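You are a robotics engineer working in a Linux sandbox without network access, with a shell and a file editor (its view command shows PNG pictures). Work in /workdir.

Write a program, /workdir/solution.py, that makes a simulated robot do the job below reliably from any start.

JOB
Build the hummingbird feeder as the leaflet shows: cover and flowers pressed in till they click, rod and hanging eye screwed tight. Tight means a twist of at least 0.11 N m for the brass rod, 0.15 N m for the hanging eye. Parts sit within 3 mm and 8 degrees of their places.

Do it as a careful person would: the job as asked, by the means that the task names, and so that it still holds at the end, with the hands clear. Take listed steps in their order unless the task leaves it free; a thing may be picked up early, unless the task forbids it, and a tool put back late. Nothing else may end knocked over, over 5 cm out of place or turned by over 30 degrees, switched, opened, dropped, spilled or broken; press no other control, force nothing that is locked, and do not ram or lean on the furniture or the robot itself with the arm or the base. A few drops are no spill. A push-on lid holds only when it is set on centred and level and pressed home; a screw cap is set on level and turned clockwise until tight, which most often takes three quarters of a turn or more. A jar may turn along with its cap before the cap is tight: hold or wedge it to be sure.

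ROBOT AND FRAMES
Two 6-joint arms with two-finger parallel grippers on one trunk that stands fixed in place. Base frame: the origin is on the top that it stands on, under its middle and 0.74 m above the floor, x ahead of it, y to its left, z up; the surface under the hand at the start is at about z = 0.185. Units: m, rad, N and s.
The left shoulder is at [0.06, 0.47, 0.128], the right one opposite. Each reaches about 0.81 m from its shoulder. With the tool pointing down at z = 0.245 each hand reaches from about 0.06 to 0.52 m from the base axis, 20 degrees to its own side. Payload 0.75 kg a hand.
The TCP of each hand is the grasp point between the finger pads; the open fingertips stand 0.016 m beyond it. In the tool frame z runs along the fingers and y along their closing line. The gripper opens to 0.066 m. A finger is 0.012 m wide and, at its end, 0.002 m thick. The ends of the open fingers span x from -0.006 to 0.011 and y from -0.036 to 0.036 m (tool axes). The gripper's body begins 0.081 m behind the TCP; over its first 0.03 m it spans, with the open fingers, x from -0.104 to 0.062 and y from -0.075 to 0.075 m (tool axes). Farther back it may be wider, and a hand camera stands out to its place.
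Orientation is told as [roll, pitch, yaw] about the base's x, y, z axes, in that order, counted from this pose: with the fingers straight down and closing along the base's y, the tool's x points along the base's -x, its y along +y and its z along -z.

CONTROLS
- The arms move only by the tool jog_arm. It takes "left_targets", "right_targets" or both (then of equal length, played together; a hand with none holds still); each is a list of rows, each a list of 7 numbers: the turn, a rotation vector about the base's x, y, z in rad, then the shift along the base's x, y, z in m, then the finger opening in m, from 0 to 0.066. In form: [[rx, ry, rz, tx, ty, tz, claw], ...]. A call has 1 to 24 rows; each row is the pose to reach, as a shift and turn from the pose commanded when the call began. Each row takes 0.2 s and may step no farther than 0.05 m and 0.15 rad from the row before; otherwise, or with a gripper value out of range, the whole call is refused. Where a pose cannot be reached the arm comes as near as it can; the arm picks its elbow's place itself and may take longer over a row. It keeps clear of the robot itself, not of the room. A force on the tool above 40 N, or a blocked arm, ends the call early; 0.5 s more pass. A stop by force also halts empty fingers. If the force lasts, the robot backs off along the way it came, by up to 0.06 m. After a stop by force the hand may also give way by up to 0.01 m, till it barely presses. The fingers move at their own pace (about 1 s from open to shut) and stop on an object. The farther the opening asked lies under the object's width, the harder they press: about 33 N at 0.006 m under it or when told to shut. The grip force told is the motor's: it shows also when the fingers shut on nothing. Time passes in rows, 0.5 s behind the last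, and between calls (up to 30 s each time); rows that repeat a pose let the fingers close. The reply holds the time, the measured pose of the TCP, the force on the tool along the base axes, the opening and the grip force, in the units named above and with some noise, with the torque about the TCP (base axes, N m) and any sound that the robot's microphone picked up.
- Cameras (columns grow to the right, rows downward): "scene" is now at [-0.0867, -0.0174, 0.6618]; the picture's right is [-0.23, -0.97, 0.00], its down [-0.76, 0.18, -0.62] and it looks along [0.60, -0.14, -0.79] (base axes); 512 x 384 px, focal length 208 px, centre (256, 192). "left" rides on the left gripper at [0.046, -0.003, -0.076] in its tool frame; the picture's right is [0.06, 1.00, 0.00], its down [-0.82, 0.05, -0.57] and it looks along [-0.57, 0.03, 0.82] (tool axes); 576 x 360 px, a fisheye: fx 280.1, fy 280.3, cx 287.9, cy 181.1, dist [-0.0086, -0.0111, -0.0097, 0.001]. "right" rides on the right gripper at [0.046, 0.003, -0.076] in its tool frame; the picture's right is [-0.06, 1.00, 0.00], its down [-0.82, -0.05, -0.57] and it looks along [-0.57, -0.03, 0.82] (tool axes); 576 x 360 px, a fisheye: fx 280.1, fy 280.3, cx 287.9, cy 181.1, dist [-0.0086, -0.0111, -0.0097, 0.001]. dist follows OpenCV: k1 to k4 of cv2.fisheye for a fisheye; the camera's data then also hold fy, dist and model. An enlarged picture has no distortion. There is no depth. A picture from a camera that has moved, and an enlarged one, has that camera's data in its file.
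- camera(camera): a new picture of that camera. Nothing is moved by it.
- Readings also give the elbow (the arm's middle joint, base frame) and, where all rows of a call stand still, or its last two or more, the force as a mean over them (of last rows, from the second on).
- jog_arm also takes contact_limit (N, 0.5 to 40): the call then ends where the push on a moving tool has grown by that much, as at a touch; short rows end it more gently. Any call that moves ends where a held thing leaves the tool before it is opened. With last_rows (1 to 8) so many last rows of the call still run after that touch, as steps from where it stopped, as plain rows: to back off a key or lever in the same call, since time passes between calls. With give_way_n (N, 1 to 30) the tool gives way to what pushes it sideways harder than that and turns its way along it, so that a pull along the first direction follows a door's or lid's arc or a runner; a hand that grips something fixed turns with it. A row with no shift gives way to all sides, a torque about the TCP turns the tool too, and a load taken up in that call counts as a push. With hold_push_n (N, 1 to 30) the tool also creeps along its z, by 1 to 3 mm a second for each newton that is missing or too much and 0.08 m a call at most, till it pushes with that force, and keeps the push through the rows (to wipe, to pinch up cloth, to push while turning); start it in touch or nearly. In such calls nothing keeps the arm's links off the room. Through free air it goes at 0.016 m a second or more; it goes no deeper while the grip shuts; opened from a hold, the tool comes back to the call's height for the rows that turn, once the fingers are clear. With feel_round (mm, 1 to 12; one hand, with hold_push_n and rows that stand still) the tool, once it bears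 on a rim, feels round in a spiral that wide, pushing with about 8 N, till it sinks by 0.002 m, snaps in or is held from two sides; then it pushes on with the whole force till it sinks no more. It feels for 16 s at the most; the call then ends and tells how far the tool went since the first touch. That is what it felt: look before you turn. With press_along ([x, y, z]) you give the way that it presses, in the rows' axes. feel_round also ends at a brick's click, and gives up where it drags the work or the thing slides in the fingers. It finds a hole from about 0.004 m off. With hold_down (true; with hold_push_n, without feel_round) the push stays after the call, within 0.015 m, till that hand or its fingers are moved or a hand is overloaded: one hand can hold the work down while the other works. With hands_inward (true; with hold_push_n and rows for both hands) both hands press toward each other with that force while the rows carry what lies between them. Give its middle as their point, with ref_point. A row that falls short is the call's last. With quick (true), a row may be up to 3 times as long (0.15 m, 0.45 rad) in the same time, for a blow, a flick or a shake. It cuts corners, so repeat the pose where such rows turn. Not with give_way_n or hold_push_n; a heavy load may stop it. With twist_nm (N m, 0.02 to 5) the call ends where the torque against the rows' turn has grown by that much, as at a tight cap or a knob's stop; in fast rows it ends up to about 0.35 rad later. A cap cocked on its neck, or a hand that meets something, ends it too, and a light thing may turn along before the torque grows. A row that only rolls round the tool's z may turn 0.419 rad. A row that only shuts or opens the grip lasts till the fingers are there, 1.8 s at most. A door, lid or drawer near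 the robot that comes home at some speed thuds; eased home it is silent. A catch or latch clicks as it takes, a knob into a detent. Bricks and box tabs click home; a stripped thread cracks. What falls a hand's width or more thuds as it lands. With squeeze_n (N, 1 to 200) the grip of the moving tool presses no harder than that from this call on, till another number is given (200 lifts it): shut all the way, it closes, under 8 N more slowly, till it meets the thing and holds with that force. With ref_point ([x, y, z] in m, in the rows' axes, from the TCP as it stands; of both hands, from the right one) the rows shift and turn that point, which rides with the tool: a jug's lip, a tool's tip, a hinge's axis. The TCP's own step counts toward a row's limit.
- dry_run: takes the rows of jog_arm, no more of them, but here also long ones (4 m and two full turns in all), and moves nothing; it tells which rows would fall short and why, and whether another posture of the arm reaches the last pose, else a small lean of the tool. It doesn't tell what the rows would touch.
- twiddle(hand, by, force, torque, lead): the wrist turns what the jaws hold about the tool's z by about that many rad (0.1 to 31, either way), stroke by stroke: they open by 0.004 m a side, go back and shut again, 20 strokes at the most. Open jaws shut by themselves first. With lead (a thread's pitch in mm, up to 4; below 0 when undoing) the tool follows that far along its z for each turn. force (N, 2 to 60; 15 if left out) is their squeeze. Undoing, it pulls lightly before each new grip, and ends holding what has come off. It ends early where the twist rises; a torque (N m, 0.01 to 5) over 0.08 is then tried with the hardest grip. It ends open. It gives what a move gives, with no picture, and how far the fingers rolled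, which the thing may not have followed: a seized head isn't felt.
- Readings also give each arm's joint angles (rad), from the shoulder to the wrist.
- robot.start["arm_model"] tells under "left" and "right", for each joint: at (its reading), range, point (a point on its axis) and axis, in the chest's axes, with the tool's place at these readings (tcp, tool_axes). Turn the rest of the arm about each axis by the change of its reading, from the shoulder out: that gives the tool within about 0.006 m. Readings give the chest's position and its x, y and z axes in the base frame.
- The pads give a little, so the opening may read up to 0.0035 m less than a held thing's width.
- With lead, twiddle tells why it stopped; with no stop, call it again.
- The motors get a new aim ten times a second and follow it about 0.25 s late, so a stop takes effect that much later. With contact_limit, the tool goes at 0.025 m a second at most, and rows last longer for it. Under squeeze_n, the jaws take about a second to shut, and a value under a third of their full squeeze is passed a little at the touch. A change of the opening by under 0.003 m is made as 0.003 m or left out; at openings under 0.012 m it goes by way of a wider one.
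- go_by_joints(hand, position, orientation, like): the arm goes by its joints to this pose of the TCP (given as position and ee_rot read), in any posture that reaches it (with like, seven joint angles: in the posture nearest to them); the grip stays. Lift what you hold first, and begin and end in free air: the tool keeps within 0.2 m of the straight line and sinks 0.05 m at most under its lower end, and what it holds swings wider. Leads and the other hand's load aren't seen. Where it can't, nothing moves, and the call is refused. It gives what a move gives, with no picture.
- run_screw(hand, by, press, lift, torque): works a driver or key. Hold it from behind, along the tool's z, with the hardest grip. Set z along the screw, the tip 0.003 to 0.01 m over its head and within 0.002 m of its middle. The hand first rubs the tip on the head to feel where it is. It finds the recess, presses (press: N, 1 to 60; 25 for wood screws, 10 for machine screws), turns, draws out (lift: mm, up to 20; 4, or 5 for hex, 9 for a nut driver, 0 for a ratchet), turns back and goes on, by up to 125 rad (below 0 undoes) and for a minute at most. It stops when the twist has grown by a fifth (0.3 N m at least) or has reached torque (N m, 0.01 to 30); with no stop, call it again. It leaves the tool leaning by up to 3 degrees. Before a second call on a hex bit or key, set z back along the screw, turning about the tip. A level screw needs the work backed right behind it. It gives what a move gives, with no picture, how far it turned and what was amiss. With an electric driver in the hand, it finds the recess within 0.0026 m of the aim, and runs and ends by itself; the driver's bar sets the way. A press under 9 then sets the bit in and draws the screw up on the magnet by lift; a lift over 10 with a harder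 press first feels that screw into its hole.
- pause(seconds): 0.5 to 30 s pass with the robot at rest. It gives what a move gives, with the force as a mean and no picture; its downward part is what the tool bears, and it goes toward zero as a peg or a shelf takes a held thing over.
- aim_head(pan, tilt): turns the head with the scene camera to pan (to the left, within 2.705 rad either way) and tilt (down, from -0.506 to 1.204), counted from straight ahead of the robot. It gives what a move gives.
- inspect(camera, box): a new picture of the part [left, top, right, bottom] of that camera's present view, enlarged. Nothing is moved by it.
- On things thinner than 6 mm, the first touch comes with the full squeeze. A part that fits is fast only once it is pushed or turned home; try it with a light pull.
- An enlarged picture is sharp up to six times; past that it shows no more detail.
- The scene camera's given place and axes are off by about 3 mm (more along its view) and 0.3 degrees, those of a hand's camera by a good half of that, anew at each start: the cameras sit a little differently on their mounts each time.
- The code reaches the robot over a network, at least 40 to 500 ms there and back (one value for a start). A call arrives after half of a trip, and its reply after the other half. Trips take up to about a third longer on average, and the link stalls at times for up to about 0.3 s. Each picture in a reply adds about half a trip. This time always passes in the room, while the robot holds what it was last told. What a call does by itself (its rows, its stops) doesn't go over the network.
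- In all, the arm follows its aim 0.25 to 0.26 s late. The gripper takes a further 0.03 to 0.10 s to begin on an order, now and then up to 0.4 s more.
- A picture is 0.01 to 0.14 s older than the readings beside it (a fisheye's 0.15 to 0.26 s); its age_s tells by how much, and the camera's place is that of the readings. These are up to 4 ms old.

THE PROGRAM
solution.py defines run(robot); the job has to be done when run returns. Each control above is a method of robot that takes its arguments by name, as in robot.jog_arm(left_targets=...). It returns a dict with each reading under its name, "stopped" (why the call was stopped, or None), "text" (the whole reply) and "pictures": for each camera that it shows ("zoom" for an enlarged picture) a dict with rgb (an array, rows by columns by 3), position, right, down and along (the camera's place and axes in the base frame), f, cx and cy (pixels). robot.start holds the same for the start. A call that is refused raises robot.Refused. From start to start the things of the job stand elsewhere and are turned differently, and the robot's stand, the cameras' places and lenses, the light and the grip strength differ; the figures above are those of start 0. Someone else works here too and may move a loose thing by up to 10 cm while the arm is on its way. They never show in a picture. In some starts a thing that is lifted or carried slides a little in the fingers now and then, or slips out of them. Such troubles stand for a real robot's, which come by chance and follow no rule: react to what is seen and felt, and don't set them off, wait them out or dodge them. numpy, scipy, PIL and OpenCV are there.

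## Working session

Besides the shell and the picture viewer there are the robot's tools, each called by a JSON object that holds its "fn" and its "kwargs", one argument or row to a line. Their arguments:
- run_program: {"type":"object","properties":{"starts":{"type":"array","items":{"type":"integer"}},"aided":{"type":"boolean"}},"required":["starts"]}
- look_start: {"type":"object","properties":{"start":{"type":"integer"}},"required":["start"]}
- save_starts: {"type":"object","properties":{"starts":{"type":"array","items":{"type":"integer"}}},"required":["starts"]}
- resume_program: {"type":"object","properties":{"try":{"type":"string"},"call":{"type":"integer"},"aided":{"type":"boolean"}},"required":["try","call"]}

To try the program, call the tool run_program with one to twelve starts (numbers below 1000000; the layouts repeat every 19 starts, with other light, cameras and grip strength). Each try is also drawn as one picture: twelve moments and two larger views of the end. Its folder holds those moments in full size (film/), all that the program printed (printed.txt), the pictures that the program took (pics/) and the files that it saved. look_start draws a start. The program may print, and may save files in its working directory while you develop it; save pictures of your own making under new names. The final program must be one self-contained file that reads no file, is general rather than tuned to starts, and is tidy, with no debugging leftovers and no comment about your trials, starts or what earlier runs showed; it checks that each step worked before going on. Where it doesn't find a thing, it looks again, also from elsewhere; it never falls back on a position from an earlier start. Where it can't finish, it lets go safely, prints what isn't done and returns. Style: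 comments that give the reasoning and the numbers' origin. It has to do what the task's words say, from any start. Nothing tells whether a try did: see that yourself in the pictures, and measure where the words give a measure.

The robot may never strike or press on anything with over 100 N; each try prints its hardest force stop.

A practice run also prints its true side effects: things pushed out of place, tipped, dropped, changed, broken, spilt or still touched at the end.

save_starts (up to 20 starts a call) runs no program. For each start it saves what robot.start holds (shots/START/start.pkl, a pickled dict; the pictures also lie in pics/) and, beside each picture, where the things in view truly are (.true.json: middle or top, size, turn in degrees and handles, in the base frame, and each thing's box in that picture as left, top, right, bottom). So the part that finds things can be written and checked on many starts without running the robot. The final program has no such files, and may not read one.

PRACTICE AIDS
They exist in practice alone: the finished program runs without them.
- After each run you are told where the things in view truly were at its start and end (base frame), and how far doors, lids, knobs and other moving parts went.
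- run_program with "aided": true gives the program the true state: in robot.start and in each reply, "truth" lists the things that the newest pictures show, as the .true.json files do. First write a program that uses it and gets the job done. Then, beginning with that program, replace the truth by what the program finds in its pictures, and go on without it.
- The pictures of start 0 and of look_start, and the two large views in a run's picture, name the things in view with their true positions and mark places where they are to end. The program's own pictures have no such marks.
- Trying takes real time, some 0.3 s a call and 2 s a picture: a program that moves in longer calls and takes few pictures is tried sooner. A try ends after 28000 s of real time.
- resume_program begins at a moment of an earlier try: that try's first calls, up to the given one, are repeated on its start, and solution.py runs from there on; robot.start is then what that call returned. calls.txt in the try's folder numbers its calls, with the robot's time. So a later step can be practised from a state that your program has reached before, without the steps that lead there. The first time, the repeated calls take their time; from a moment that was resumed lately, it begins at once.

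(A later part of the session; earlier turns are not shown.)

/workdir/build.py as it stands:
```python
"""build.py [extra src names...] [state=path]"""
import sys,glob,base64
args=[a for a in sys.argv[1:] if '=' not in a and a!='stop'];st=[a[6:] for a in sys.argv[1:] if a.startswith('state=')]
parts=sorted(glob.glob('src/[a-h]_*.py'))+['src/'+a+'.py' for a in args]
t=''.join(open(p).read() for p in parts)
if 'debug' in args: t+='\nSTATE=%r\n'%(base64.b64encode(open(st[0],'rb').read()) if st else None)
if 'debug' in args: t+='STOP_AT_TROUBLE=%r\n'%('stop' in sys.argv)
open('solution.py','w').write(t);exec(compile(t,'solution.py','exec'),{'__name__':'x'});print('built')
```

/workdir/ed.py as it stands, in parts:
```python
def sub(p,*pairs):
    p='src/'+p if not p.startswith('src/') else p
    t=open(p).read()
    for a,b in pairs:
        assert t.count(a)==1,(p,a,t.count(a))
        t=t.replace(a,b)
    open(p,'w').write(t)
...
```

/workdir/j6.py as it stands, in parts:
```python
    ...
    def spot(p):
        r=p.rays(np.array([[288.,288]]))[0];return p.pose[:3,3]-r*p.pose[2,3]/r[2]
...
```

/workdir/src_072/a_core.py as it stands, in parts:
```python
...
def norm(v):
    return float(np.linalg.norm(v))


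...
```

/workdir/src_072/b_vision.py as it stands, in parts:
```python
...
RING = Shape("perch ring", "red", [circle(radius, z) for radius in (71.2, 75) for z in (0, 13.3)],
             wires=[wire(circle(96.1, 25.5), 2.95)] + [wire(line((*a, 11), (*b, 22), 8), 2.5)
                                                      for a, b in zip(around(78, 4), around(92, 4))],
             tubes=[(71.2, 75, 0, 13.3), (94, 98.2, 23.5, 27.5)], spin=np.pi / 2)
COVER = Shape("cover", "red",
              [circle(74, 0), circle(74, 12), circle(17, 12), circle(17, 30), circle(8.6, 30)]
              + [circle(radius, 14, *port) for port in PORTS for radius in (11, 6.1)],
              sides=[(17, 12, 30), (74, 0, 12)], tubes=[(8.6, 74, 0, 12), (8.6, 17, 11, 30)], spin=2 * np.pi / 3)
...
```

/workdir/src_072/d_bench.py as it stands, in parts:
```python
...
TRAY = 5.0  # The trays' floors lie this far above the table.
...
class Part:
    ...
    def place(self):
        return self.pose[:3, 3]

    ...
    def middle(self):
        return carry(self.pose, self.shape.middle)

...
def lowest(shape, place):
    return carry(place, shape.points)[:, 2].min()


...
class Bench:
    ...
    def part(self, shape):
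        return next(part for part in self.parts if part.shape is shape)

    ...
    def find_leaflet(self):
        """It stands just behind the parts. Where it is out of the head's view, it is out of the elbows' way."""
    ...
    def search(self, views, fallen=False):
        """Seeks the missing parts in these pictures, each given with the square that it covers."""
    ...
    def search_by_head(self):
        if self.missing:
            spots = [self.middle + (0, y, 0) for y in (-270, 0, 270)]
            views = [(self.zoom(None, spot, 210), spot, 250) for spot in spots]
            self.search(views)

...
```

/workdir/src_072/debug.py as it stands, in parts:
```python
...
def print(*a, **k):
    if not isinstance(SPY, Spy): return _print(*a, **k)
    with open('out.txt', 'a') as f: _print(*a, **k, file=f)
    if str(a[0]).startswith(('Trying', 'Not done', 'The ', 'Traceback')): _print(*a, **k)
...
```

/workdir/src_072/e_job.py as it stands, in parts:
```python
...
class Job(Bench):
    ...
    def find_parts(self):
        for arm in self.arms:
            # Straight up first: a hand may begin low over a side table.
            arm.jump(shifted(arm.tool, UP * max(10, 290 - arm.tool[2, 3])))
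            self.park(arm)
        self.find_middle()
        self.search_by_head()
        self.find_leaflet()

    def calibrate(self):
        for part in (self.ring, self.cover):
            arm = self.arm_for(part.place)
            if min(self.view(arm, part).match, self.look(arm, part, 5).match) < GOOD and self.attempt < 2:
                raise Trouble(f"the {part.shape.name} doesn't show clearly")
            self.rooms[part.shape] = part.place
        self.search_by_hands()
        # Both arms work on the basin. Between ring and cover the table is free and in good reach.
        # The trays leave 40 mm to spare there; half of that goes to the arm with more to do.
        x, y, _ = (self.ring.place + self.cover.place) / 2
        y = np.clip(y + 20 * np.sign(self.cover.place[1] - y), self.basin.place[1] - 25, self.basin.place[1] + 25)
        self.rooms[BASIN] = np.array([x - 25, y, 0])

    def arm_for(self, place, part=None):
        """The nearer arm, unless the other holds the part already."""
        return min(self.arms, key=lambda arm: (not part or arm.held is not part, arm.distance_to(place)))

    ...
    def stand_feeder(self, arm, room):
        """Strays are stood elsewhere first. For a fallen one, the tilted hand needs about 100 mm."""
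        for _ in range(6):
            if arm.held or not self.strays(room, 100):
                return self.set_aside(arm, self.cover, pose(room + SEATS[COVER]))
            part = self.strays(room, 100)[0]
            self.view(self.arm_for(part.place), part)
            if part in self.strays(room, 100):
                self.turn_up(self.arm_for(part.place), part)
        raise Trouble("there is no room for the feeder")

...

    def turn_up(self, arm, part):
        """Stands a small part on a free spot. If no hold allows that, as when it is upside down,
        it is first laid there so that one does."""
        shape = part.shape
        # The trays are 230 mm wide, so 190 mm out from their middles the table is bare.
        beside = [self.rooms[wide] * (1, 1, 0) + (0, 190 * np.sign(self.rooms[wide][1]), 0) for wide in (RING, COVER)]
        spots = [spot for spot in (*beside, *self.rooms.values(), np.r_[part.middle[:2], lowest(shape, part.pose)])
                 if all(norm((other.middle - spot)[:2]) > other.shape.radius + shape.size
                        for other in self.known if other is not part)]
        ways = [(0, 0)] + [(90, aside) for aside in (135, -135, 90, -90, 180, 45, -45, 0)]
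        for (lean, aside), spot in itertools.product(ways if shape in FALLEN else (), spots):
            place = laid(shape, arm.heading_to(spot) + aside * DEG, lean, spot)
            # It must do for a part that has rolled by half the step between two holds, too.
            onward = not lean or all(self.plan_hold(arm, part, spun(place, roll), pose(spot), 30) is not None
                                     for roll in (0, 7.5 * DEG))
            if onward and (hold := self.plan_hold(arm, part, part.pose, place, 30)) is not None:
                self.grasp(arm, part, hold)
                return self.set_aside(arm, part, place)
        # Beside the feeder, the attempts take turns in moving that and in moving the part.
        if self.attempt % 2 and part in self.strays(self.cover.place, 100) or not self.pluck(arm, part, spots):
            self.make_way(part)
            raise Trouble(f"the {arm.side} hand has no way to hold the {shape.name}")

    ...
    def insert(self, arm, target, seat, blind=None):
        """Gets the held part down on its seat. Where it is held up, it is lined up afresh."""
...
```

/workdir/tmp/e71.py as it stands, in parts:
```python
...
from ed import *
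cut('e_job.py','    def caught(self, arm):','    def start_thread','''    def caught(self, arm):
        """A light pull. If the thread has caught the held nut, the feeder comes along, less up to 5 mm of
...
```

View /workdir/tmp/a.png

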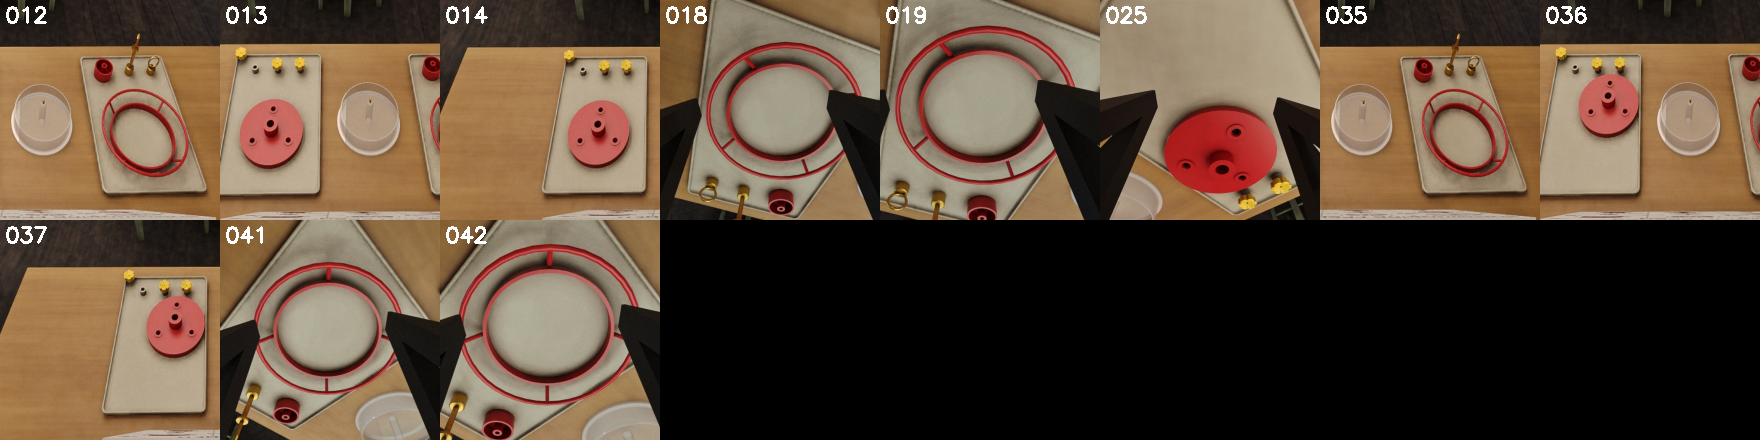

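```bash
cd /workdir && cat > tmp/e73.py <<'EOF'
import sys; sys.path.insert(0,'.')
from ed import *
sub('e_job.py',
('''        self.search_by_head()
        self.find_leaflet()
''','''        self.search_by_head()
        self.find_leaflet()
        self.rooms = {part.shape: np.r_[part.place[:2], TRAY] for part in (self.ring, self.cover)}
'''),
('''            self.rooms[part.shape] = part.place
''','''            # Where it first lay, the feeder can stand later. The hand measures that spot better than
            # the head, unless someone has moved the part meanwhile, which is by 100 mm at most.
            if not 20 < norm(part.place - self.rooms[part.shape]) < 130:
                self.rooms[part.shape] = part.place
'''),
('''                self.turn_up(self.arm_for(part.place), part)
''','''                self.turn_up(self.arm_for(part.place), part, taken=[room])
'''),
('''    def turn_up(self, arm, part):
        """Stands a small part on a free spot. If no hold allows that, as when it is upside down,
        it is first laid there so that one does."""
''','''    def turn_up(self, arm, part, taken=()):
        """Stands a small part on a free spot, clear of the rooms taken for the feeder. If no hold allows
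        that, as when it is upside down, it is first laid there so that one does."""
'''),
('''        beside = [self.rooms[wide] * (1, 1, 0) + (0, 190 * np.sign(self.rooms[wide][1]), 0) for wide in (RING, COVER)]
        spots = [spot for spot in (*beside, *self.rooms.values(), np.r_[part.middle[:2], lowest(shape, part.pose)])
                 if all(norm((other.middle - spot)[:2]) > other.shape.radius + shape.size
                        for other in self.known if other is not part)]
''','''        beside = [self.rooms[wide] * (1, 1, 0) + (x, 190 * np.sign(self.rooms[wide][1]), 0)
                  for x in (0, -70, 70) for wide in (RING, COVER)]
        discs = [(other.middle, other.shape.radius) for other in self.known if other is not part]
        discs += [(room, RING.radius + 5) for room in taken]
        spots = [spot for spot in (*beside, *self.rooms.values(), np.r_[part.middle[:2], lowest(shape, part.pose)])
                 if all(norm((middle - spot)[:2]) > radius + shape.size for middle, radius in discs)]
'''))
EOF
python3 tmp/e73.py && cat > src/t18.py <<'EOF'

# practice only: the feeder's room is wrongly taken to be near the flowers, so these must be cleared away
_calibrate = Job.calibrate
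def calibrate(self):
    _calibrate(self)
    print('rooms', {k.name: v for k, v in self.rooms.items()}, 'cover', self.cover.place)
    self.rooms[COVER] = np.r_[self.rooms[COVER][0] + 48, self.rooms[COVER][1] - 30, TRAY]
Job.calibrate = calibrate
EOF
python3 - <<'EOF'
import glob,re,numpy as np
# how far the head's first sighting of ring and cover was from the hand's
d=[]
for f in sorted(glob.glob('runs/0[457]*/out.txt')):
    t=open(f).read()
    if '## 1 calibrate' not in t: continue
    t=t.split('## 1 calibrate')[1].split('##')[0]
    for n in('perch ring','cover'):
        m=re.search(r'sight_of %s by \w+ m([\d.]+) .*?moved \[(.*?)\]'%n,t)
        if m and float(m.group(1))>.6: d.append([float(v) for v in m.group(2).split()])
d=np.array(d);print(len(d),np.sort(np.linalg.norm(d[:,:2],axis=1)).round()[-12:],np.sort(np.linalg.norm(d,axis=1)).round()[-12:])
EOF
python3 build.py debug full t18
```

```text
62 [13. 13. 14. 14. 15. 17. 17. 17. 17. 17. 18. 18.] [14. 14. 14. 15. 17. 17. 17. 17. 18. 18. 18. 18.]
built
```

```bash
cd /workdir && python3 - <<'EOF'
from ed import *
sub('e_job.py',('''            # Where it first lay, the feeder can stand later. The hand measures that spot better than
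            # the head, unless someone has moved the part meanwhile, which is by 100 mm at most.
            if not 20 <''','''            # Where it first lay, the feeder can stand later. The head tells that spot to 20 mm, and the
            # hand better, unless someone has moved the part meanwhile, which is by 100 mm at most.
            if not 25 <'''))
EOF
python3 build.py debug full t18
```

```text
built
```

{"fn": "run_program", "kwargs": {
  "starts": [228],
  "aided": true
}}

```text
start 228: the program ran to its end; ended at 1053 s after 684 calls; force stops 0; side effects: none; picture: runs/073_start228/film.png
truly, at the start (base frame, m): nectar basin middle [0.46, -0.089, 0.033], turned -67.0 degrees; perch ring middle [0.421, -0.327, 0.02], turned 91.0 degrees; ant moat cup middle [0.585, -0.264, 0.018], turned 91.0 degrees; feeder cover middle [0.431, 0.142, 0.02], turned 90.0 degrees; flower port middle [0.591, 0.084, 0.019], turned 90.0 degrees; flower port middle [0.591, 0.144, 0.019], turned 90.0 degrees; flower port middle [0.624, 0.245, 0.017], turned -80.0 degrees; brass rod middle [0.589, -0.336, 0.057], turned 91.0 degrees; hanging eye middle [0.59, -0.396, 0.029], turned 91.0 degrees; feeder leaflet middle [0.18, -0.06, 0.133], turned 90.0 degrees; perch tray middle [0.471, -0.326, 0.007], turned 91.0 degrees; flower tray middle [0.471, 0.143, 0.009], turned 90.0 degrees
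truly, at the end (base frame, m): nectar basin middle [0.418, -0.328, 0.038], turned -109.0 degrees; perch ring middle [0.418, -0.327, 0.026], turned 90.0 degrees; ant moat cup middle [0.419, -0.328, 0.146], turned 101.0 degrees; feeder cover middle [0.418, -0.328, 0.048], turned 49.0 degrees; flower port middle [0.428, -0.281, 0.049], turned 49.0 degrees; flower port middle [0.373, -0.343, 0.049], turned 28.0 degrees; flower port middle [0.454, -0.359, 0.049], turned -111.0 degrees; brass rod middle [0.418, -0.328, 0.115], turned 100.0 degrees; hanging eye middle [0.418, -0.328, 0.183], turned 5.0 degrees; perch tray middle [0.47, -0.326, 0.007], turned 91.0 degrees; flower tray middle [0.47, 0.143, 0.009], turned 90.0 degrees
The feeder is built.
```

```bash
cd /workdir && grep -n "^rooms\|^##\|grasp\|caught=" runs/073_start228/out.txt | cut -c1-170; grep -B1 "caught=" runs/073_start228/out.txt | grep sight | cut -c1-150
```

```text
1:## 0 find the parts call 0 t 0.0
4:## 1 calibrate the arms call 13 t 9.0
9:rooms {'perch ring': array([ 419.2, -327.8,    7.9]), 'cover': array([429.4, 144.9,   6.8]), 'basin': array([399.3, -71.5,   0. ])} cover [429.4 144.9   6.8]
11:## 2 put on the perch ring call 23 t 52.7
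20:   47 grasp r tilt0 [456.2 -90.1  82.1] [-0.4 -0.1] F [ -3.  -2. -11.] Tz -0.05 roll -0.027 w 15.0 | 461 -89 28 y-67.0 t0
28:   72 grasp r tilt0 [ 420.4 -424.2   68.6] [-0.3  0. ] F [ -2.  -1. -10.] Tz 0.02 roll 0.062 w 5.8 | 414 -328 34 y93.0 t0
38:## 3 press on the cover call 88 t 130.6
46:   107 grasp l tilt30 [425.5 149.4  65.5] [ 20.3 -19.9] F [  0.   0. -11.] Tz 0.04 roll 0.148 w 32.3 | 430 141 31 y91.0 t0
56:## 4 press in a flower call 126 t 179.2
62:   139 grasp l tilt22 [588.7 150.2  67.2] [ 10.9 -18.7] F [ 9. -4. -6.] Tz 0.07 roll 0.649 w 27.4
72:   164 grasp l tilt30 [584.3  92.5  62.5] [ 14.3 -25.1] F [ 2. -2. -8.] Tz 0.14 roll 0.632 w 26.2
82:   192 grasp l tilt22 [394.1 -59.5  84.5] [ 11.  -18.1] F [  6. -10. -11.] Tz 0.01 roll 0.041 w 32.2 | 397 -67 48 y92.0 t1
92:   217 grasp l tilt15 [620.8 248.7  63.8] [  9.3 -11.2] F [ 1.  0. -9.] Tz 0.08 roll 0.571 w 27.4
104:## 5 press in a flower call 238 t 326.0
110:   251 grasp l tilt0 [411.1 300.2  62.6] [-0.1  0.1] F [  1.  -1. -10.] Tz -0.05 roll 0.017 w 27.4
121:## 6 press in a flower call 267 t 365.0
126:   282 grasp l tilt16 [478.9 305.6  61.4] [14.4 -5.4] F [  1.   0. -11.] Tz 0.06 roll 0.013 w 27.4
137:## 7 set the rod on call 307 t 415.6
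143:   321 grasp l tilt29 [472.1 119.1  87.8] [ 21.2 -18. ] F [  2.  -1. -14.] Tz 0.04 roll 0.010 w 32.0 | 478 112 53 y110.0 t0
152:   344 grasp r tilt0 [397.1 -72.7  88.1] [-0.3 -0.3] F [  1.   2. -10.] Tz -0.07 roll -0.219 w 32.2 | 402 -71 54 y90.0 t0
159:   363 grasp r tilt0 [ 586.4 -336.9   63. ] [-0.1  0. ] F [-1.  0. -9.] Tz -0.02 roll -0.029 w 20.3 | 589 -337 34 y90.0 t0
166:   377 caught=True r tilt1 [ 418.3 -327.6  100.3] [-1.  -0.4] F [-8. -2. -0.] Tz -0.04 roll 0.423 w 20.3 | 420 -326 70 y71.0 t0 | 420 -326 6 y-109.0 t0
168:## 8 screw the rod tight call 378 t 517.9
206:## 9 put on the moat cup call 510 t 769.0
212:   525 grasp r tilt7 [ 580.5 -265.7   61.9] [7.1 1.9] F [-3. -1. -8.] Tz 0.0 roll 0.116 w 45.4 | 585 -265 35 y91.0 t0
222:## 10 set the eye on call 538 t 806.7
227:   549 grasp r tilt0 [ 585.9 -400.8   60.6] [ 0.2 -0. ] F [-4.  0. -9.] Tz -0.02 roll -1.473 w 21.1 | 589 -398 35 y91.0 t1
234:   559 caught=True r tilt2 [ 415.8 -329.1  190. ] [-1.9 -1. ] F [-13.  -4.  -3.] Tz 0.0 roll 0.526 w 21.1 | 418 -328 163 y-10.0 t0 | 418 -328 6 y-109.0 t0
236:## 11 screw the eye tight call 560 t 843.3
 [376] sight_of cover by right m0.68 s0.39 at [ 420.4 -326.5   47.8] moved [ 2.6  0.9 12. ] [-0.9 -0.8 -0.1]
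 [558] sight_of cover by right m0.76 s0.75 at [ 419.7 -328.7   46. ] moved [ 2.6  0.7 10.1] [ 1.  -1.1  0.1]
```

```bash
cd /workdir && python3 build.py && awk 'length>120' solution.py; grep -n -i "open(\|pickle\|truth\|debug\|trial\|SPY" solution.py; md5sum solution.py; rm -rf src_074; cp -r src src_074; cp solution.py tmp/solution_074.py
```

```text
built
28c787211c7f4160dd873a2041b72ed4  solution.py
```

{"fn": "run_program", "kwargs": {
  "starts": [228,229,230,231,233,234,236,237,238,244,251,264]
}}

```text
start 228: the program ran to its end; ended at 1006 s after 649 calls; force stops 0; side effects: none; picture: runs/074_start228/film.png
truly, at the start (base frame, m): nectar basin middle [0.46, -0.089, 0.033], turned -67.0 degrees; perch ring middle [0.421, -0.327, 0.02], turned 91.0 degrees; ant moat cup middle [0.585, -0.264, 0.018], turned 91.0 degrees; feeder cover middle [0.431, 0.142, 0.02], turned 90.0 degrees; flower port middle [0.591, 0.084, 0.019], turned 90.0 degrees; flower port middle [0.591, 0.144, 0.019], turned 90.0 degrees; flower port middle [0.624, 0.245, 0.017], turned -80.0 degrees; brass rod middle [0.589, -0.336, 0.057], turned 91.0 degrees; hanging eye middle [0.59, -0.396, 0.029], turned 91.0 degrees; feeder leaflet middle [0.18, -0.06, 0.133], turned 90.0 degrees; perch tray middle [0.471, -0.326, 0.007], turned 91.0 degrees; flower tray middle [0.471, 0.143, 0.009], turned 90.0 degrees
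truly, at the end (base frame, m): nectar basin middle [0.419, -0.328, 0.038], turned -110.0 degrees; perch ring middle [0.417, -0.329, 0.026], turned 90.0 degrees; ant moat cup middle [0.419, -0.328, 0.146], turned 100.0 degrees; feeder cover middle [0.419, -0.328, 0.048], turned 49.0 degrees; flower port middle [0.455, -0.36, 0.049], turned 27.0 degrees; flower port middle [0.428, -0.281, 0.049], turned 60.0 degrees; flower port middle [0.373, -0.344, 0.049], turned -164.0 degrees; brass rod middle [0.419, -0.328, 0.115], turned 100.0 degrees; hanging eye middle [0.419, -0.328, 0.183], turned 4.0 degrees; perch tray middle [0.47, -0.326, 0.007], turned 91.0 degrees; flower tray middle [0.47, 0.143, 0.009], turned 90.0 degrees; feeder leaflet middle [0.18, -0.06, 0.133], turned 90.0 degrees
The feeder is built.

start 229: the program ran to its end; ended at 1074 s after 600 calls; force stops 0; side effects: none; picture: runs/074_start229/film.png
truly, at the start (base frame, m): nectar basin middle [0.478, 0.047, 0.033], turned 71.0 degrees; perch ring middle [0.408, -0.211, 0.02], turned 91.0 degrees; ant moat cup middle [0.573, -0.149, 0.018], turned 91.0 degrees; feeder cover middle [0.427, 0.292, 0.02], turned 86.0 degrees; flower port middle [0.582, 0.222, 0.019], turned 86.0 degrees; flower port middle [0.586, 0.282, 0.019], turned 86.0 degrees; flower port middle [0.493, 0.394, 0.017], turned -99.0 degrees; brass rod middle [0.577, -0.221, 0.057], turned 91.0 degrees; hanging eye middle [0.577, -0.281, 0.029], turned 91.0 degrees; breakfast plate middle [0.253, -0.73, 0.196], turned -178.0 degrees; flower tray middle [0.466, 0.29, 0.009], turned 86.0 degrees; feeder leaflet middle [0.18, 0.04, 0.133], turned 90.0 degrees; berry bowl middle [0.295, -0.935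, 0.208], turned 180.0 degrees; prep cupboard drawer middle [0.017, -0.95, 0.05], slid to 0.0 (shut 0.0, open 0.34)
truly, at the end (base frame, m): nectar basin middle [0.412, -0.214, 0.038], turned 22.0 degrees; perch ring middle [0.412, -0.214, 0.026], turned 60.0 degrees; ant moat cup middle [0.413, -0.214, 0.146], turned 99.0 degrees; feeder cover middle [0.412, -0.214, 0.048], turned 68.0 degrees; flower port middle [0.457, -0.232, 0.049], turned 18.0 degrees; flower port middle [0.405, -0.167, 0.049], turned 17.0 degrees; flower port middle [0.375, -0.244, 0.049], turned 119.0 degrees; brass rod middle [0.412, -0.214, 0.115], turned 98.0 degrees; hanging eye middle [0.412, -0.214, 0.183], turned 24.0 degrees; breakfast plate middle [0.253, -0.73, 0.196], turned -178.0 degrees; flower tray middle [0.467, 0.29, 0.009], turned 86.0 degrees; perch tray middle [0.459, -0.211, 0.007], turned 91.0 degrees
truly, parts that move: prep cupboard drawer slides from 0 (shut) to 340 (open) mm: 0 at the start, 0 to 0 on the way, 0 at the end
The feeder is built.

start 230: the program ran to its end; ended at 959 s after 592 calls; force stops 0; side effects: none; picture: runs/074_start230/film.png
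truly, at the start (base frame, m): nectar basin middle [0.465, 0.037, 0.033], turned 128.0 degrees; perch ring middle [0.432, -0.251, 0.02], turned 91.0 degrees; ant moat cup middle [0.597, -0.189, 0.018], turned 91.0 degrees; feeder cover middle [0.436, 0.292, 0.02], turned 85.0 degrees; flower port middle [0.59, 0.219, 0.019], turned 85.0 degrees; flower port middle [0.595, 0.278, 0.019], turned 85.0 degrees; flower port middle [0.625, 0.351, 0.017], turned -21.0 degrees; brass rod middle [0.6, -0.261, 0.057], turned 91.0 degrees; feeder leaflet middle [0.183, 0.095, 0.133], turned 91.0 degrees; perch tray middle [0.482, -0.25, 0.007], turned 91.0 degrees; flower tray middle [0.475, 0.289, 0.009], turned 85.0 degrees
truly, at the end (base frame, m): nectar basin middle [0.43, -0.25, 0.038], turned 95.0 degrees; perch ring middle [0.431, -0.25, 0.026], turned 80.0 degrees; ant moat cup middle [0.43, -0.249, 0.146], turned 89.0 degrees; feeder cover middle [0.43, -0.25, 0.048], turned 59.0 degrees; flower port middle [0.472, -0.274, 0.049], turned 20.0 degrees; flower port middle [0.431, -0.202, 0.049], turned -1.0 degrees; flower port middle [0.389, -0.273, 0.049], turned -142.0 degrees; brass rod middle [0.43, -0.25, 0.115], turned 100.0 degrees; hanging eye middle [0.43, -0.25, 0.183], turned 14.0 degrees; breakfast plate middle [0.255, -0.73, 0.196], turned 180.0 degrees; flower tray middle [0.475, 0.289, 0.009], turned 85.0 degrees; perch tray middle [0.481, -0.25, 0.007], turned 91.0 degrees; feeder leaflet middle [0.183, 0.095, 0.133], turned 91.0 degrees
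Trying to put on the perch ring: the basin isn't where it should be.
The feeder is built.

start 231: the simulator could not run this start; take another

start 233: the program ran to its end; ended at 925 s after 595 calls; force stops 0; side effects: none; picture: runs/074_start233/film.png
truly, at the start (base frame, m): nectar basin middle [0.489, -0.014, 0.033], turned 44.0 degrees; perch ring middle [0.427, -0.27, 0.02], turned 86.0 degrees; ant moat cup middle [0.596, -0.222, 0.018], turned 86.0 degrees; feeder cover middle [0.425, 0.24, 0.02], turned 90.0 degrees; flower port middle [0.585, 0.181, 0.019], turned 90.0 degrees; flower port middle [0.585, 0.241, 0.019], turned 90.0 degrees; flower port middle [0.517, 0.389, 0.012], turned 97.0 degrees; brass rod middle [0.593, -0.294, 0.057], turned 86.0 degrees; hanging eye middle [0.589, -0.354, 0.029], turned 86.0 degrees; breakfast plate middle [0.255, -0.78, 0.196], turned 180.0 degrees; blender speed dial middle [0.102, -0.8, 0.27], turned to 0.0 degrees (shut 0.0, open 120.0); feeder leaflet middle [0.18, -0.01, 0.133], turned 90.0 degrees; flower tray middle [0.465, 0.24, 0.009], turned 90.0 degrees; blender middle [0.01, -0.8, 0.26], turned 90.0 degrees; berry bowl middle [0.295, -0.985, 0.208], turned 180.0 degrees
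truly, at the end (base frame, m): nectar basin middle [0.422, -0.268, 0.038], turned 16.0 degrees; perch ring middle [0.421, -0.267, 0.026], turned 68.0 degrees; ant moat cup middle [0.422, -0.267, 0.146], turned 84.0 degrees; feeder cover middle [0.422, -0.268, 0.048], turned 58.0 degrees; flower port middle [0.463, -0.293, 0.049], turned 20.0 degrees; flower port middle [0.424, -0.22, 0.049], turned -2.0 degrees; flower port middle [0.38, -0.29, 0.049], turned -21.0 degrees; brass rod middle [0.422, -0.268, 0.115], turned 94.0 degrees; hanging eye middle [0.422, -0.268, 0.183], turned 13.0 degrees; perch tray middle [0.476, -0.274, 0.007], turned 86.0 degrees; breakfast plate middle [0.255, -0.78, 0.196], turned 180.0 degrees; flower tray middle [0.464, 0.241, 0.009], turned 90.0 degrees
truly, parts that move: blender speed dial turns from 0 (shut) to 120 (open) degrees: 0 at the start, 0 to 0 on the way, 0 at the end
The feeder is built.

start 234: the program ran to its end; ended at 1017 s after 572 calls; force stops 0; side effects: none; picture: runs/074_start234/film.png
truly, at the start (base frame, m): nectar basin middle [0.532, -0.008, 0.033], turned 102.0 degrees; perch ring middle [0.415, -0.245, 0.02], turned 90.0 degrees; ant moat cup middle [0.58, -0.186, 0.018], turned 90.0 degrees; feeder cover middle [0.422, 0.24, 0.02], turned 91.0 degrees; flower port middle [0.583, 0.184, 0.019], turned 91.0 degrees; flower port middle [0.582, 0.244, 0.019], turned 91.0 degrees; flower port middle [0.574, 0.34, 0.017], turned 48.0 degrees; brass rod middle [0.583, -0.258, 0.057], turned 90.0 degrees; hanging eye middle [0.582, -0.318, 0.029], turned 90.0 degrees; breakfast plate middle [0.255, -0.78, 0.196], turned 180.0 degrees; feeder leaflet middle [0.18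, -0.01, 0.133], turned 90.0 degrees; flower tray middle [0.462, 0.241, 0.009], turned 91.0 degrees; berry bowl middle [0.295, -0.985, 0.208], turned 180.0 degrees; perch tray middle [0.465, -0.245, 0.007], turned 90.0 degrees
truly, at the end (base frame, m): nectar basin middle [0.413, -0.244, 0.038], turned 75.0 degrees; perch ring middle [0.415, -0.244, 0.026], turned 73.0 degrees; ant moat cup middle [0.413, -0.244, 0.146], turned 85.0 degrees; feeder cover middle [0.413, -0.244, 0.048], turned 56.0 degrees; flower port middle [0.453, -0.271, 0.049], turned 17.0 degrees; flower port middle [0.416, -0.196, 0.049], turned -2.0 degrees; flower port middle [0.37, -0.266, 0.049], turned -24.0 degrees; brass rod middle [0.413, -0.244, 0.115], turned 106.0 degrees; hanging eye middle [0.413, -0.244, 0.183], turned 24.0 degrees; breakfast plate middle [0.255, -0.78, 0.196], turned 180.0 degrees; perch tray middle [0.465, -0.246, 0.007], turned 90.0 degrees; flower tray middle [0.462, 0.241, 0.009], turned 92.0 degrees
Trying to set the rod on: the brass rod isn't where it should be.
The feeder is built.

start 236: the program ran to its end; ended at 1113 s after 617 calls; force stops 0; side effects: none; picture: runs/074_start236/film.png
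truly, at the start (base frame, m): nectar basin middle [0.498, -0.035, 0.033], turned -171.0 degrees; perch ring middle [0.42, -0.27, 0.02], turned 91.0 degrees; ant moat cup middle [0.583, -0.206, 0.018], turned 91.0 degrees; feeder cover middle [0.435, 0.245, 0.02], turned 90.0 degrees; flower port middle [0.595, 0.185, 0.019], turned 90.0 degrees; flower port middle [0.595, 0.245, 0.019], turned 90.0 degrees; flower port middle [0.524, 0.387, 0.012], turned -161.0 degrees; brass rod middle [0.588, -0.278, 0.057], turned 91.0 degrees; hanging eye middle [0.589, -0.338, 0.029], turned 91.0 degrees; breakfast plate middle [0.255, -0.78, 0.196], turned 180.0 degrees; feeder leaflet middle [0.179, -0.003, 0.133], turned 88.0 degrees; flower tray middle [0.475, 0.245, 0.009], turned 90.0 degrees; blender middle [0.01, -0.8, 0.26], turned 90.0 degrees; berry bowl middle [0.295, -0.985, 0.208], turned 180.0 degrees
truly, at the end (base frame, m): nectar basin middle [0.424, -0.263, 0.038], turned 168.0 degrees; perch ring middle [0.424, -0.263, 0.026], turned 73.0 degrees; ant moat cup middle [0.424, -0.263, 0.146], turned 90.0 degrees; feeder cover middle [0.424, -0.263, 0.048], turned 59.0 degrees; flower port middle [0.465, -0.288, 0.049], turned 29.0 degrees; flower port middle [0.425, -0.215, 0.049], turned -1.0 degrees; flower port middle [0.382, -0.286, 0.049], turned 88.0 degrees; brass rod middle [0.424, -0.263, 0.115], turned 99.0 degrees; hanging eye middle [0.424, -0.263, 0.183], turned 14.0 degrees; breakfast plate middle [0.255, -0.78, 0.196], turned 180.0 degrees; perch tray middle [0.471, -0.269, 0.007], turned 91.0 degrees; flower tray middle [0.475, 0.245, 0.009], turned 90.0 degrees
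Trying to put on the perch ring: the basin isn't where it should be.
Trying to set the rod on: the brass rod isn't where it should be.
The feeder is built.

start 237: the program ran to its end; ended at 984 s after 568 calls; force stops 0; side effects: none; picture: runs/074_start237/film.png
truly, at the start (base frame, m): nectar basin middle [0.564, 0.014, 0.033], turned -180.0 degrees; perch ring middle [0.41, -0.254, 0.02], turned 89.0 degrees; ant moat cup middle [0.576, -0.197, 0.018], turned 89.0 degrees; feeder cover middle [0.432, 0.267, 0.02], turned 93.0 degrees; flower port middle [0.595, 0.216, 0.019], turned 93.0 degrees; flower port middle [0.592, 0.276, 0.019], turned 93.0 degrees; flower port middle [0.586, 0.403, 0.01], turned 11.0 degrees; brass rod middle [0.578, -0.269, 0.057], turned 89.0 degrees; hanging eye middle [0.577, -0.329, 0.029], turned 89.0 degrees; flower tray middle [0.472, 0.269, 0.009], turned 93.0 degrees; feeder leaflet middle [0.179, 0.052, 0.133], turned 90.0 degrees; perch tray middle [0.46, -0.255, 0.007], turned 89.0 degrees
truly, at the end (base frame, m): nectar basin middle [0.404, -0.256, 0.038], turned 127.0 degrees; perch ring middle [0.403, -0.256, 0.026], turned 52.0 degrees; ant moat cup middle [0.404, -0.255, 0.146], turned 87.0 degrees; feeder cover middle [0.404, -0.256, 0.048], turned 57.0 degrees; flower port middle [0.444, -0.282, 0.049], turned 16.0 degrees; flower port middle [0.407, -0.208, 0.049], turned -3.0 degrees; flower port middle [0.361, -0.277, 0.049], turned 164.0 degrees; brass rod middle [0.404, -0.256, 0.115], turned 107.0 degrees; hanging eye middle [0.404, -0.256, 0.183], turned 25.0 degrees; breakfast plate middle [0.255, -0.73, 0.196], turned 180.0 degrees; perch tray middle [0.459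, -0.255, 0.007], turned 89.0 degrees; flower tray middle [0.472, 0.27, 0.009], turned 93.0 degrees
The feeder is built.

start 238: the simulator could not run this start; take another

start 244: the program ran to its end; ended at 1001 s after 657 calls; force stops 0; side effects: none; picture: runs/074_start244/film.png
truly, at the start (base frame, m): nectar basin middle [0.479, -0.037, 0.033], turned -94.0 degrees; perch ring middle [0.424, -0.309, 0.02], turned 86.0 degrees; ant moat cup middle [0.593, -0.261, 0.018], turned 86.0 degrees; feeder cover middle [0.431, 0.195, 0.02], turned 88.0 degrees; flower port middle [0.588, 0.129, 0.019], turned 88.0 degrees; flower port middle [0.591, 0.189, 0.019], turned 88.0 degrees; flower port middle [0.557, 0.262, 0.017], turned 46.0 degrees; brass rod middle [0.591, -0.333, 0.057], turned 86.0 degrees; feeder leaflet middle [0.18, -0.06, 0.133], turned 90.0 degrees; perch tray middle [0.474, -0.313, 0.007], turned 86.0 degrees; flower tray middle [0.471, 0.193, 0.009], turned 88.0 degrees
truly, at the end (base frame, m): nectar basin middle [0.407, -0.328, 0.038], turned -130.0 degrees; perch ring middle [0.407, -0.328, 0.026], turned 74.0 degrees; ant moat cup middle [0.406, -0.328, 0.146], turned 94.0 degrees; feeder cover middle [0.407, -0.328, 0.048], turned 45.0 degrees; flower port middle [0.441, -0.362, 0.049], turned 76.0 degrees; flower port middle [0.42, -0.281, 0.049], turned -26.0 degrees; flower port middle [0.361, -0.34, 0.049], turned -25.0 degrees; brass rod middle [0.407, -0.328, 0.115], turned 95.0 degrees; hanging eye middle [0.407, -0.328, 0.183], turned 14.0 degrees; perch tray middle [0.47, -0.314, 0.007], turned 86.0 degrees; breakfast plate middle [0.255, -0.83, 0.196], turned 180.0 degrees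; flower tray middle [0.471, 0.193, 0.009], turned 88.0 degrees
Trying to set the rod on: the right arm was stopped: stopped in row 4 (right hand): the held thing left the tool; the commanded pose is now the measured one.
The feeder is built.

start 251: the program ran to its end; ended at 867 s after 529 calls; force stops 0; side effects: none; picture: runs/074_start251/film.png
truly, at the start (base frame, m): nectar basin middle [0.172, 0.009, 0.033], turned -4.0 degrees; perch ring middle [0.018, -0.215, 0.02], turned 91.0 degrees; ant moat cup middle [0.182, -0.151, 0.018], turned 91.0 degrees; feeder cover middle [0.027, 0.245, 0.02], turned 91.0 degrees; flower port middle [0.188, 0.188, 0.019], turned 91.0 degrees; flower port middle [0.187, 0.248, 0.019], turned 91.0 degrees; flower port middle [0.214, 0.341, 0.017], turned 87.0 degrees; brass rod middle [0.187, -0.223, 0.057], turned 91.0 degrees; hanging eye middle [0.188, -0.283, 0.029], turned 91.0 degrees; perch tray middle [0.068, -0.213, 0.007], turned 91.0 degrees; flower tray middle [0.067, 0.245, 0.009], turned 91.0 degrees
truly, at the end (base frame, m): nectar basin middle [0.021, -0.224, 0.038], turned 58.0 degrees; perch ring middle [0.021, -0.225, 0.026], turned 131.0 degrees; ant moat cup middle [0.021, -0.224, 0.146], turned 122.0 degrees; feeder cover middle [0.021, -0.224, 0.048], turned 131.0 degrees; flower port middle [0.057, -0.193, 0.049], turned 143.0 degrees; flower port middle [-0.024, -0.208, 0.049], turned 132.0 degrees; flower port middle [0.03, -0.271, 0.049], turned 113.0 degrees; brass rod middle [0.021, -0.224, 0.115], turned 128.0 degrees; hanging eye middle [0.021, -0.224, 0.183], turned 88.0 degrees; flower tray middle [0.067, 0.246, 0.009], turned 91.0 degrees; perch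 tray middle [0.069, -0.214, 0.007], turned 91.0 degrees
The feeder is built.

start 264: the program ran to its end; ended at 1099 s after 560 calls; force stops 0; side effects: none; picture: runs/074_start264/film.png
truly, at the start (base frame, m): nectar basin middle [0.482, 0.006, 0.033], turned 159.0 degrees; perch ring middle [0.431, -0.288, 0.02], turned 94.0 degrees; ant moat cup middle [0.591, -0.217, 0.018], turned 94.0 degrees; feeder cover middle [0.43, 0.242, 0.02], turned 91.0 degrees; flower port middle [0.592, 0.186, 0.019], turned 91.0 degrees; flower port middle [0.59, 0.246, 0.019], turned 91.0 degrees; flower port middle [0.615, 0.374, 0.012], turned -162.0 degrees; brass rod middle [0.599, -0.288, 0.057], turned 94.0 degrees; feeder leaflet middle [0.186, 0.083, 0.133], turned 91.0 degrees; flower tray middle [0.47, 0.243, 0.009], turned 91.0 degrees; perch tray middle [0.481, -0.285, 0.007], turned 94.0 degrees
truly, at the end (base frame, m): nectar basin middle [0.426, -0.288, 0.038], turned 119.0 degrees; perch ring middle [0.425, -0.288, 0.026], turned 78.0 degrees; ant moat cup middle [0.426, -0.288, 0.146], turned 95.0 degrees; feeder cover middle [0.426, -0.288, 0.048], turned 60.0 degrees; flower port middle [0.467, -0.312, 0.049], turned 31.0 degrees; flower port middle [0.426, -0.24, 0.049], turned 2.0 degrees; flower port middle [0.384, -0.312, 0.049], turned 93.0 degrees; brass rod middle [0.426, -0.288, 0.115], turned 104.0 degrees; hanging eye middle [0.426, -0.288, 0.183], turned 29.0 degrees; breakfast plate middle [0.255, -0.78, 0.196], turned 180.0 degrees; perch tray middle [0.481, -0.285, 0.007], turned 94.0 degrees; flower tray middle [0.47, 0.243, 0.009], turned 91.0 degrees; feeder leaflet middle [0.186, 0.083, 0.133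], turned 91.0 degrees
The feeder is built.
```

View /workdir/runs/074_start244/film.png

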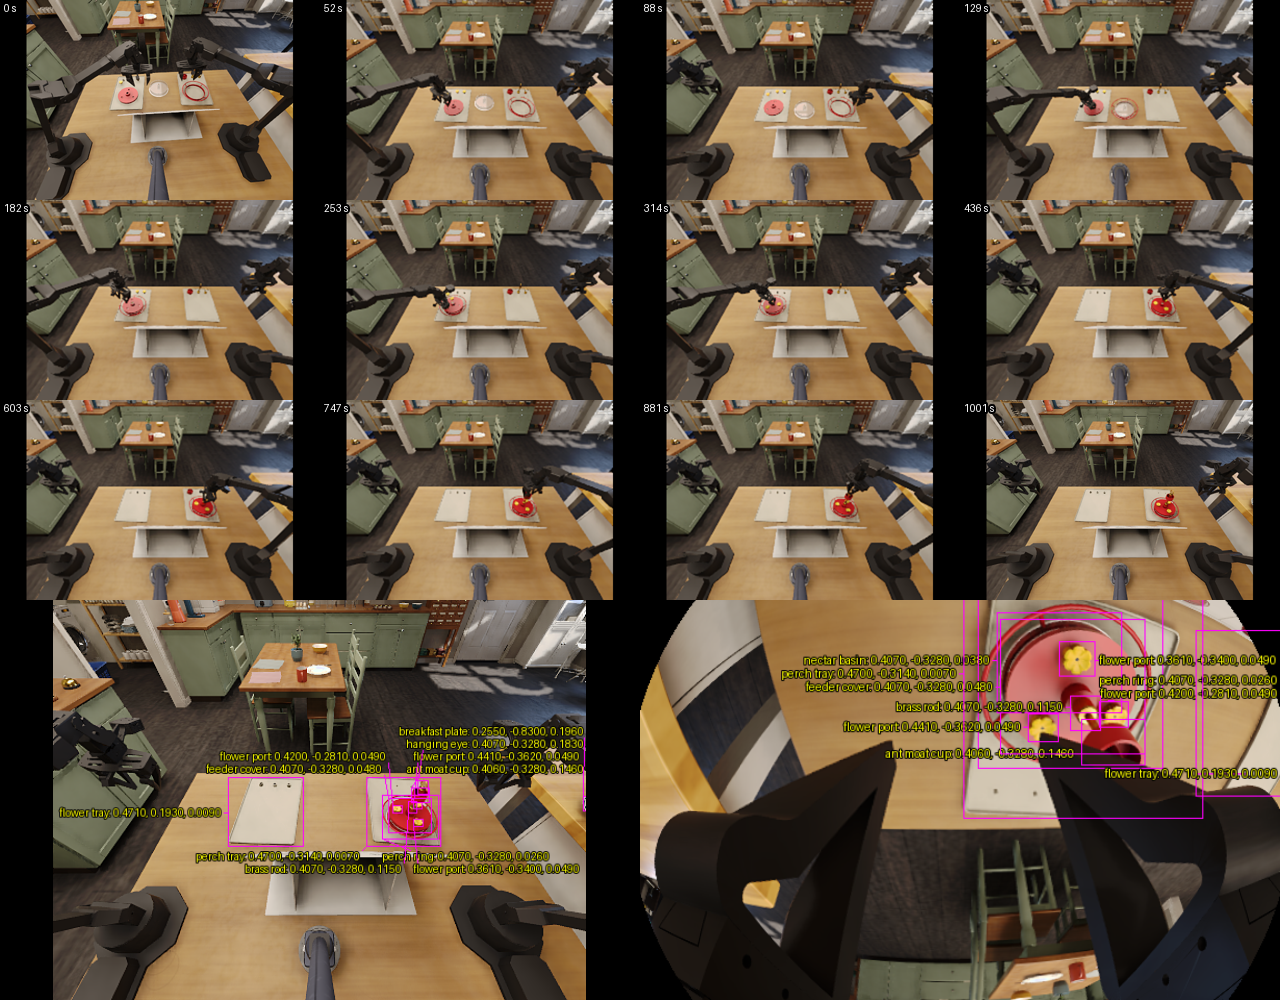

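```bash
cd /workdir; md5sum solution.py; grep -n -i "left the tool\|thud" runs/074_start244/calls.txt | cut -c1-200
```

```text
28c787211c7f4160dd873a2041b72ed4  solution.py
```

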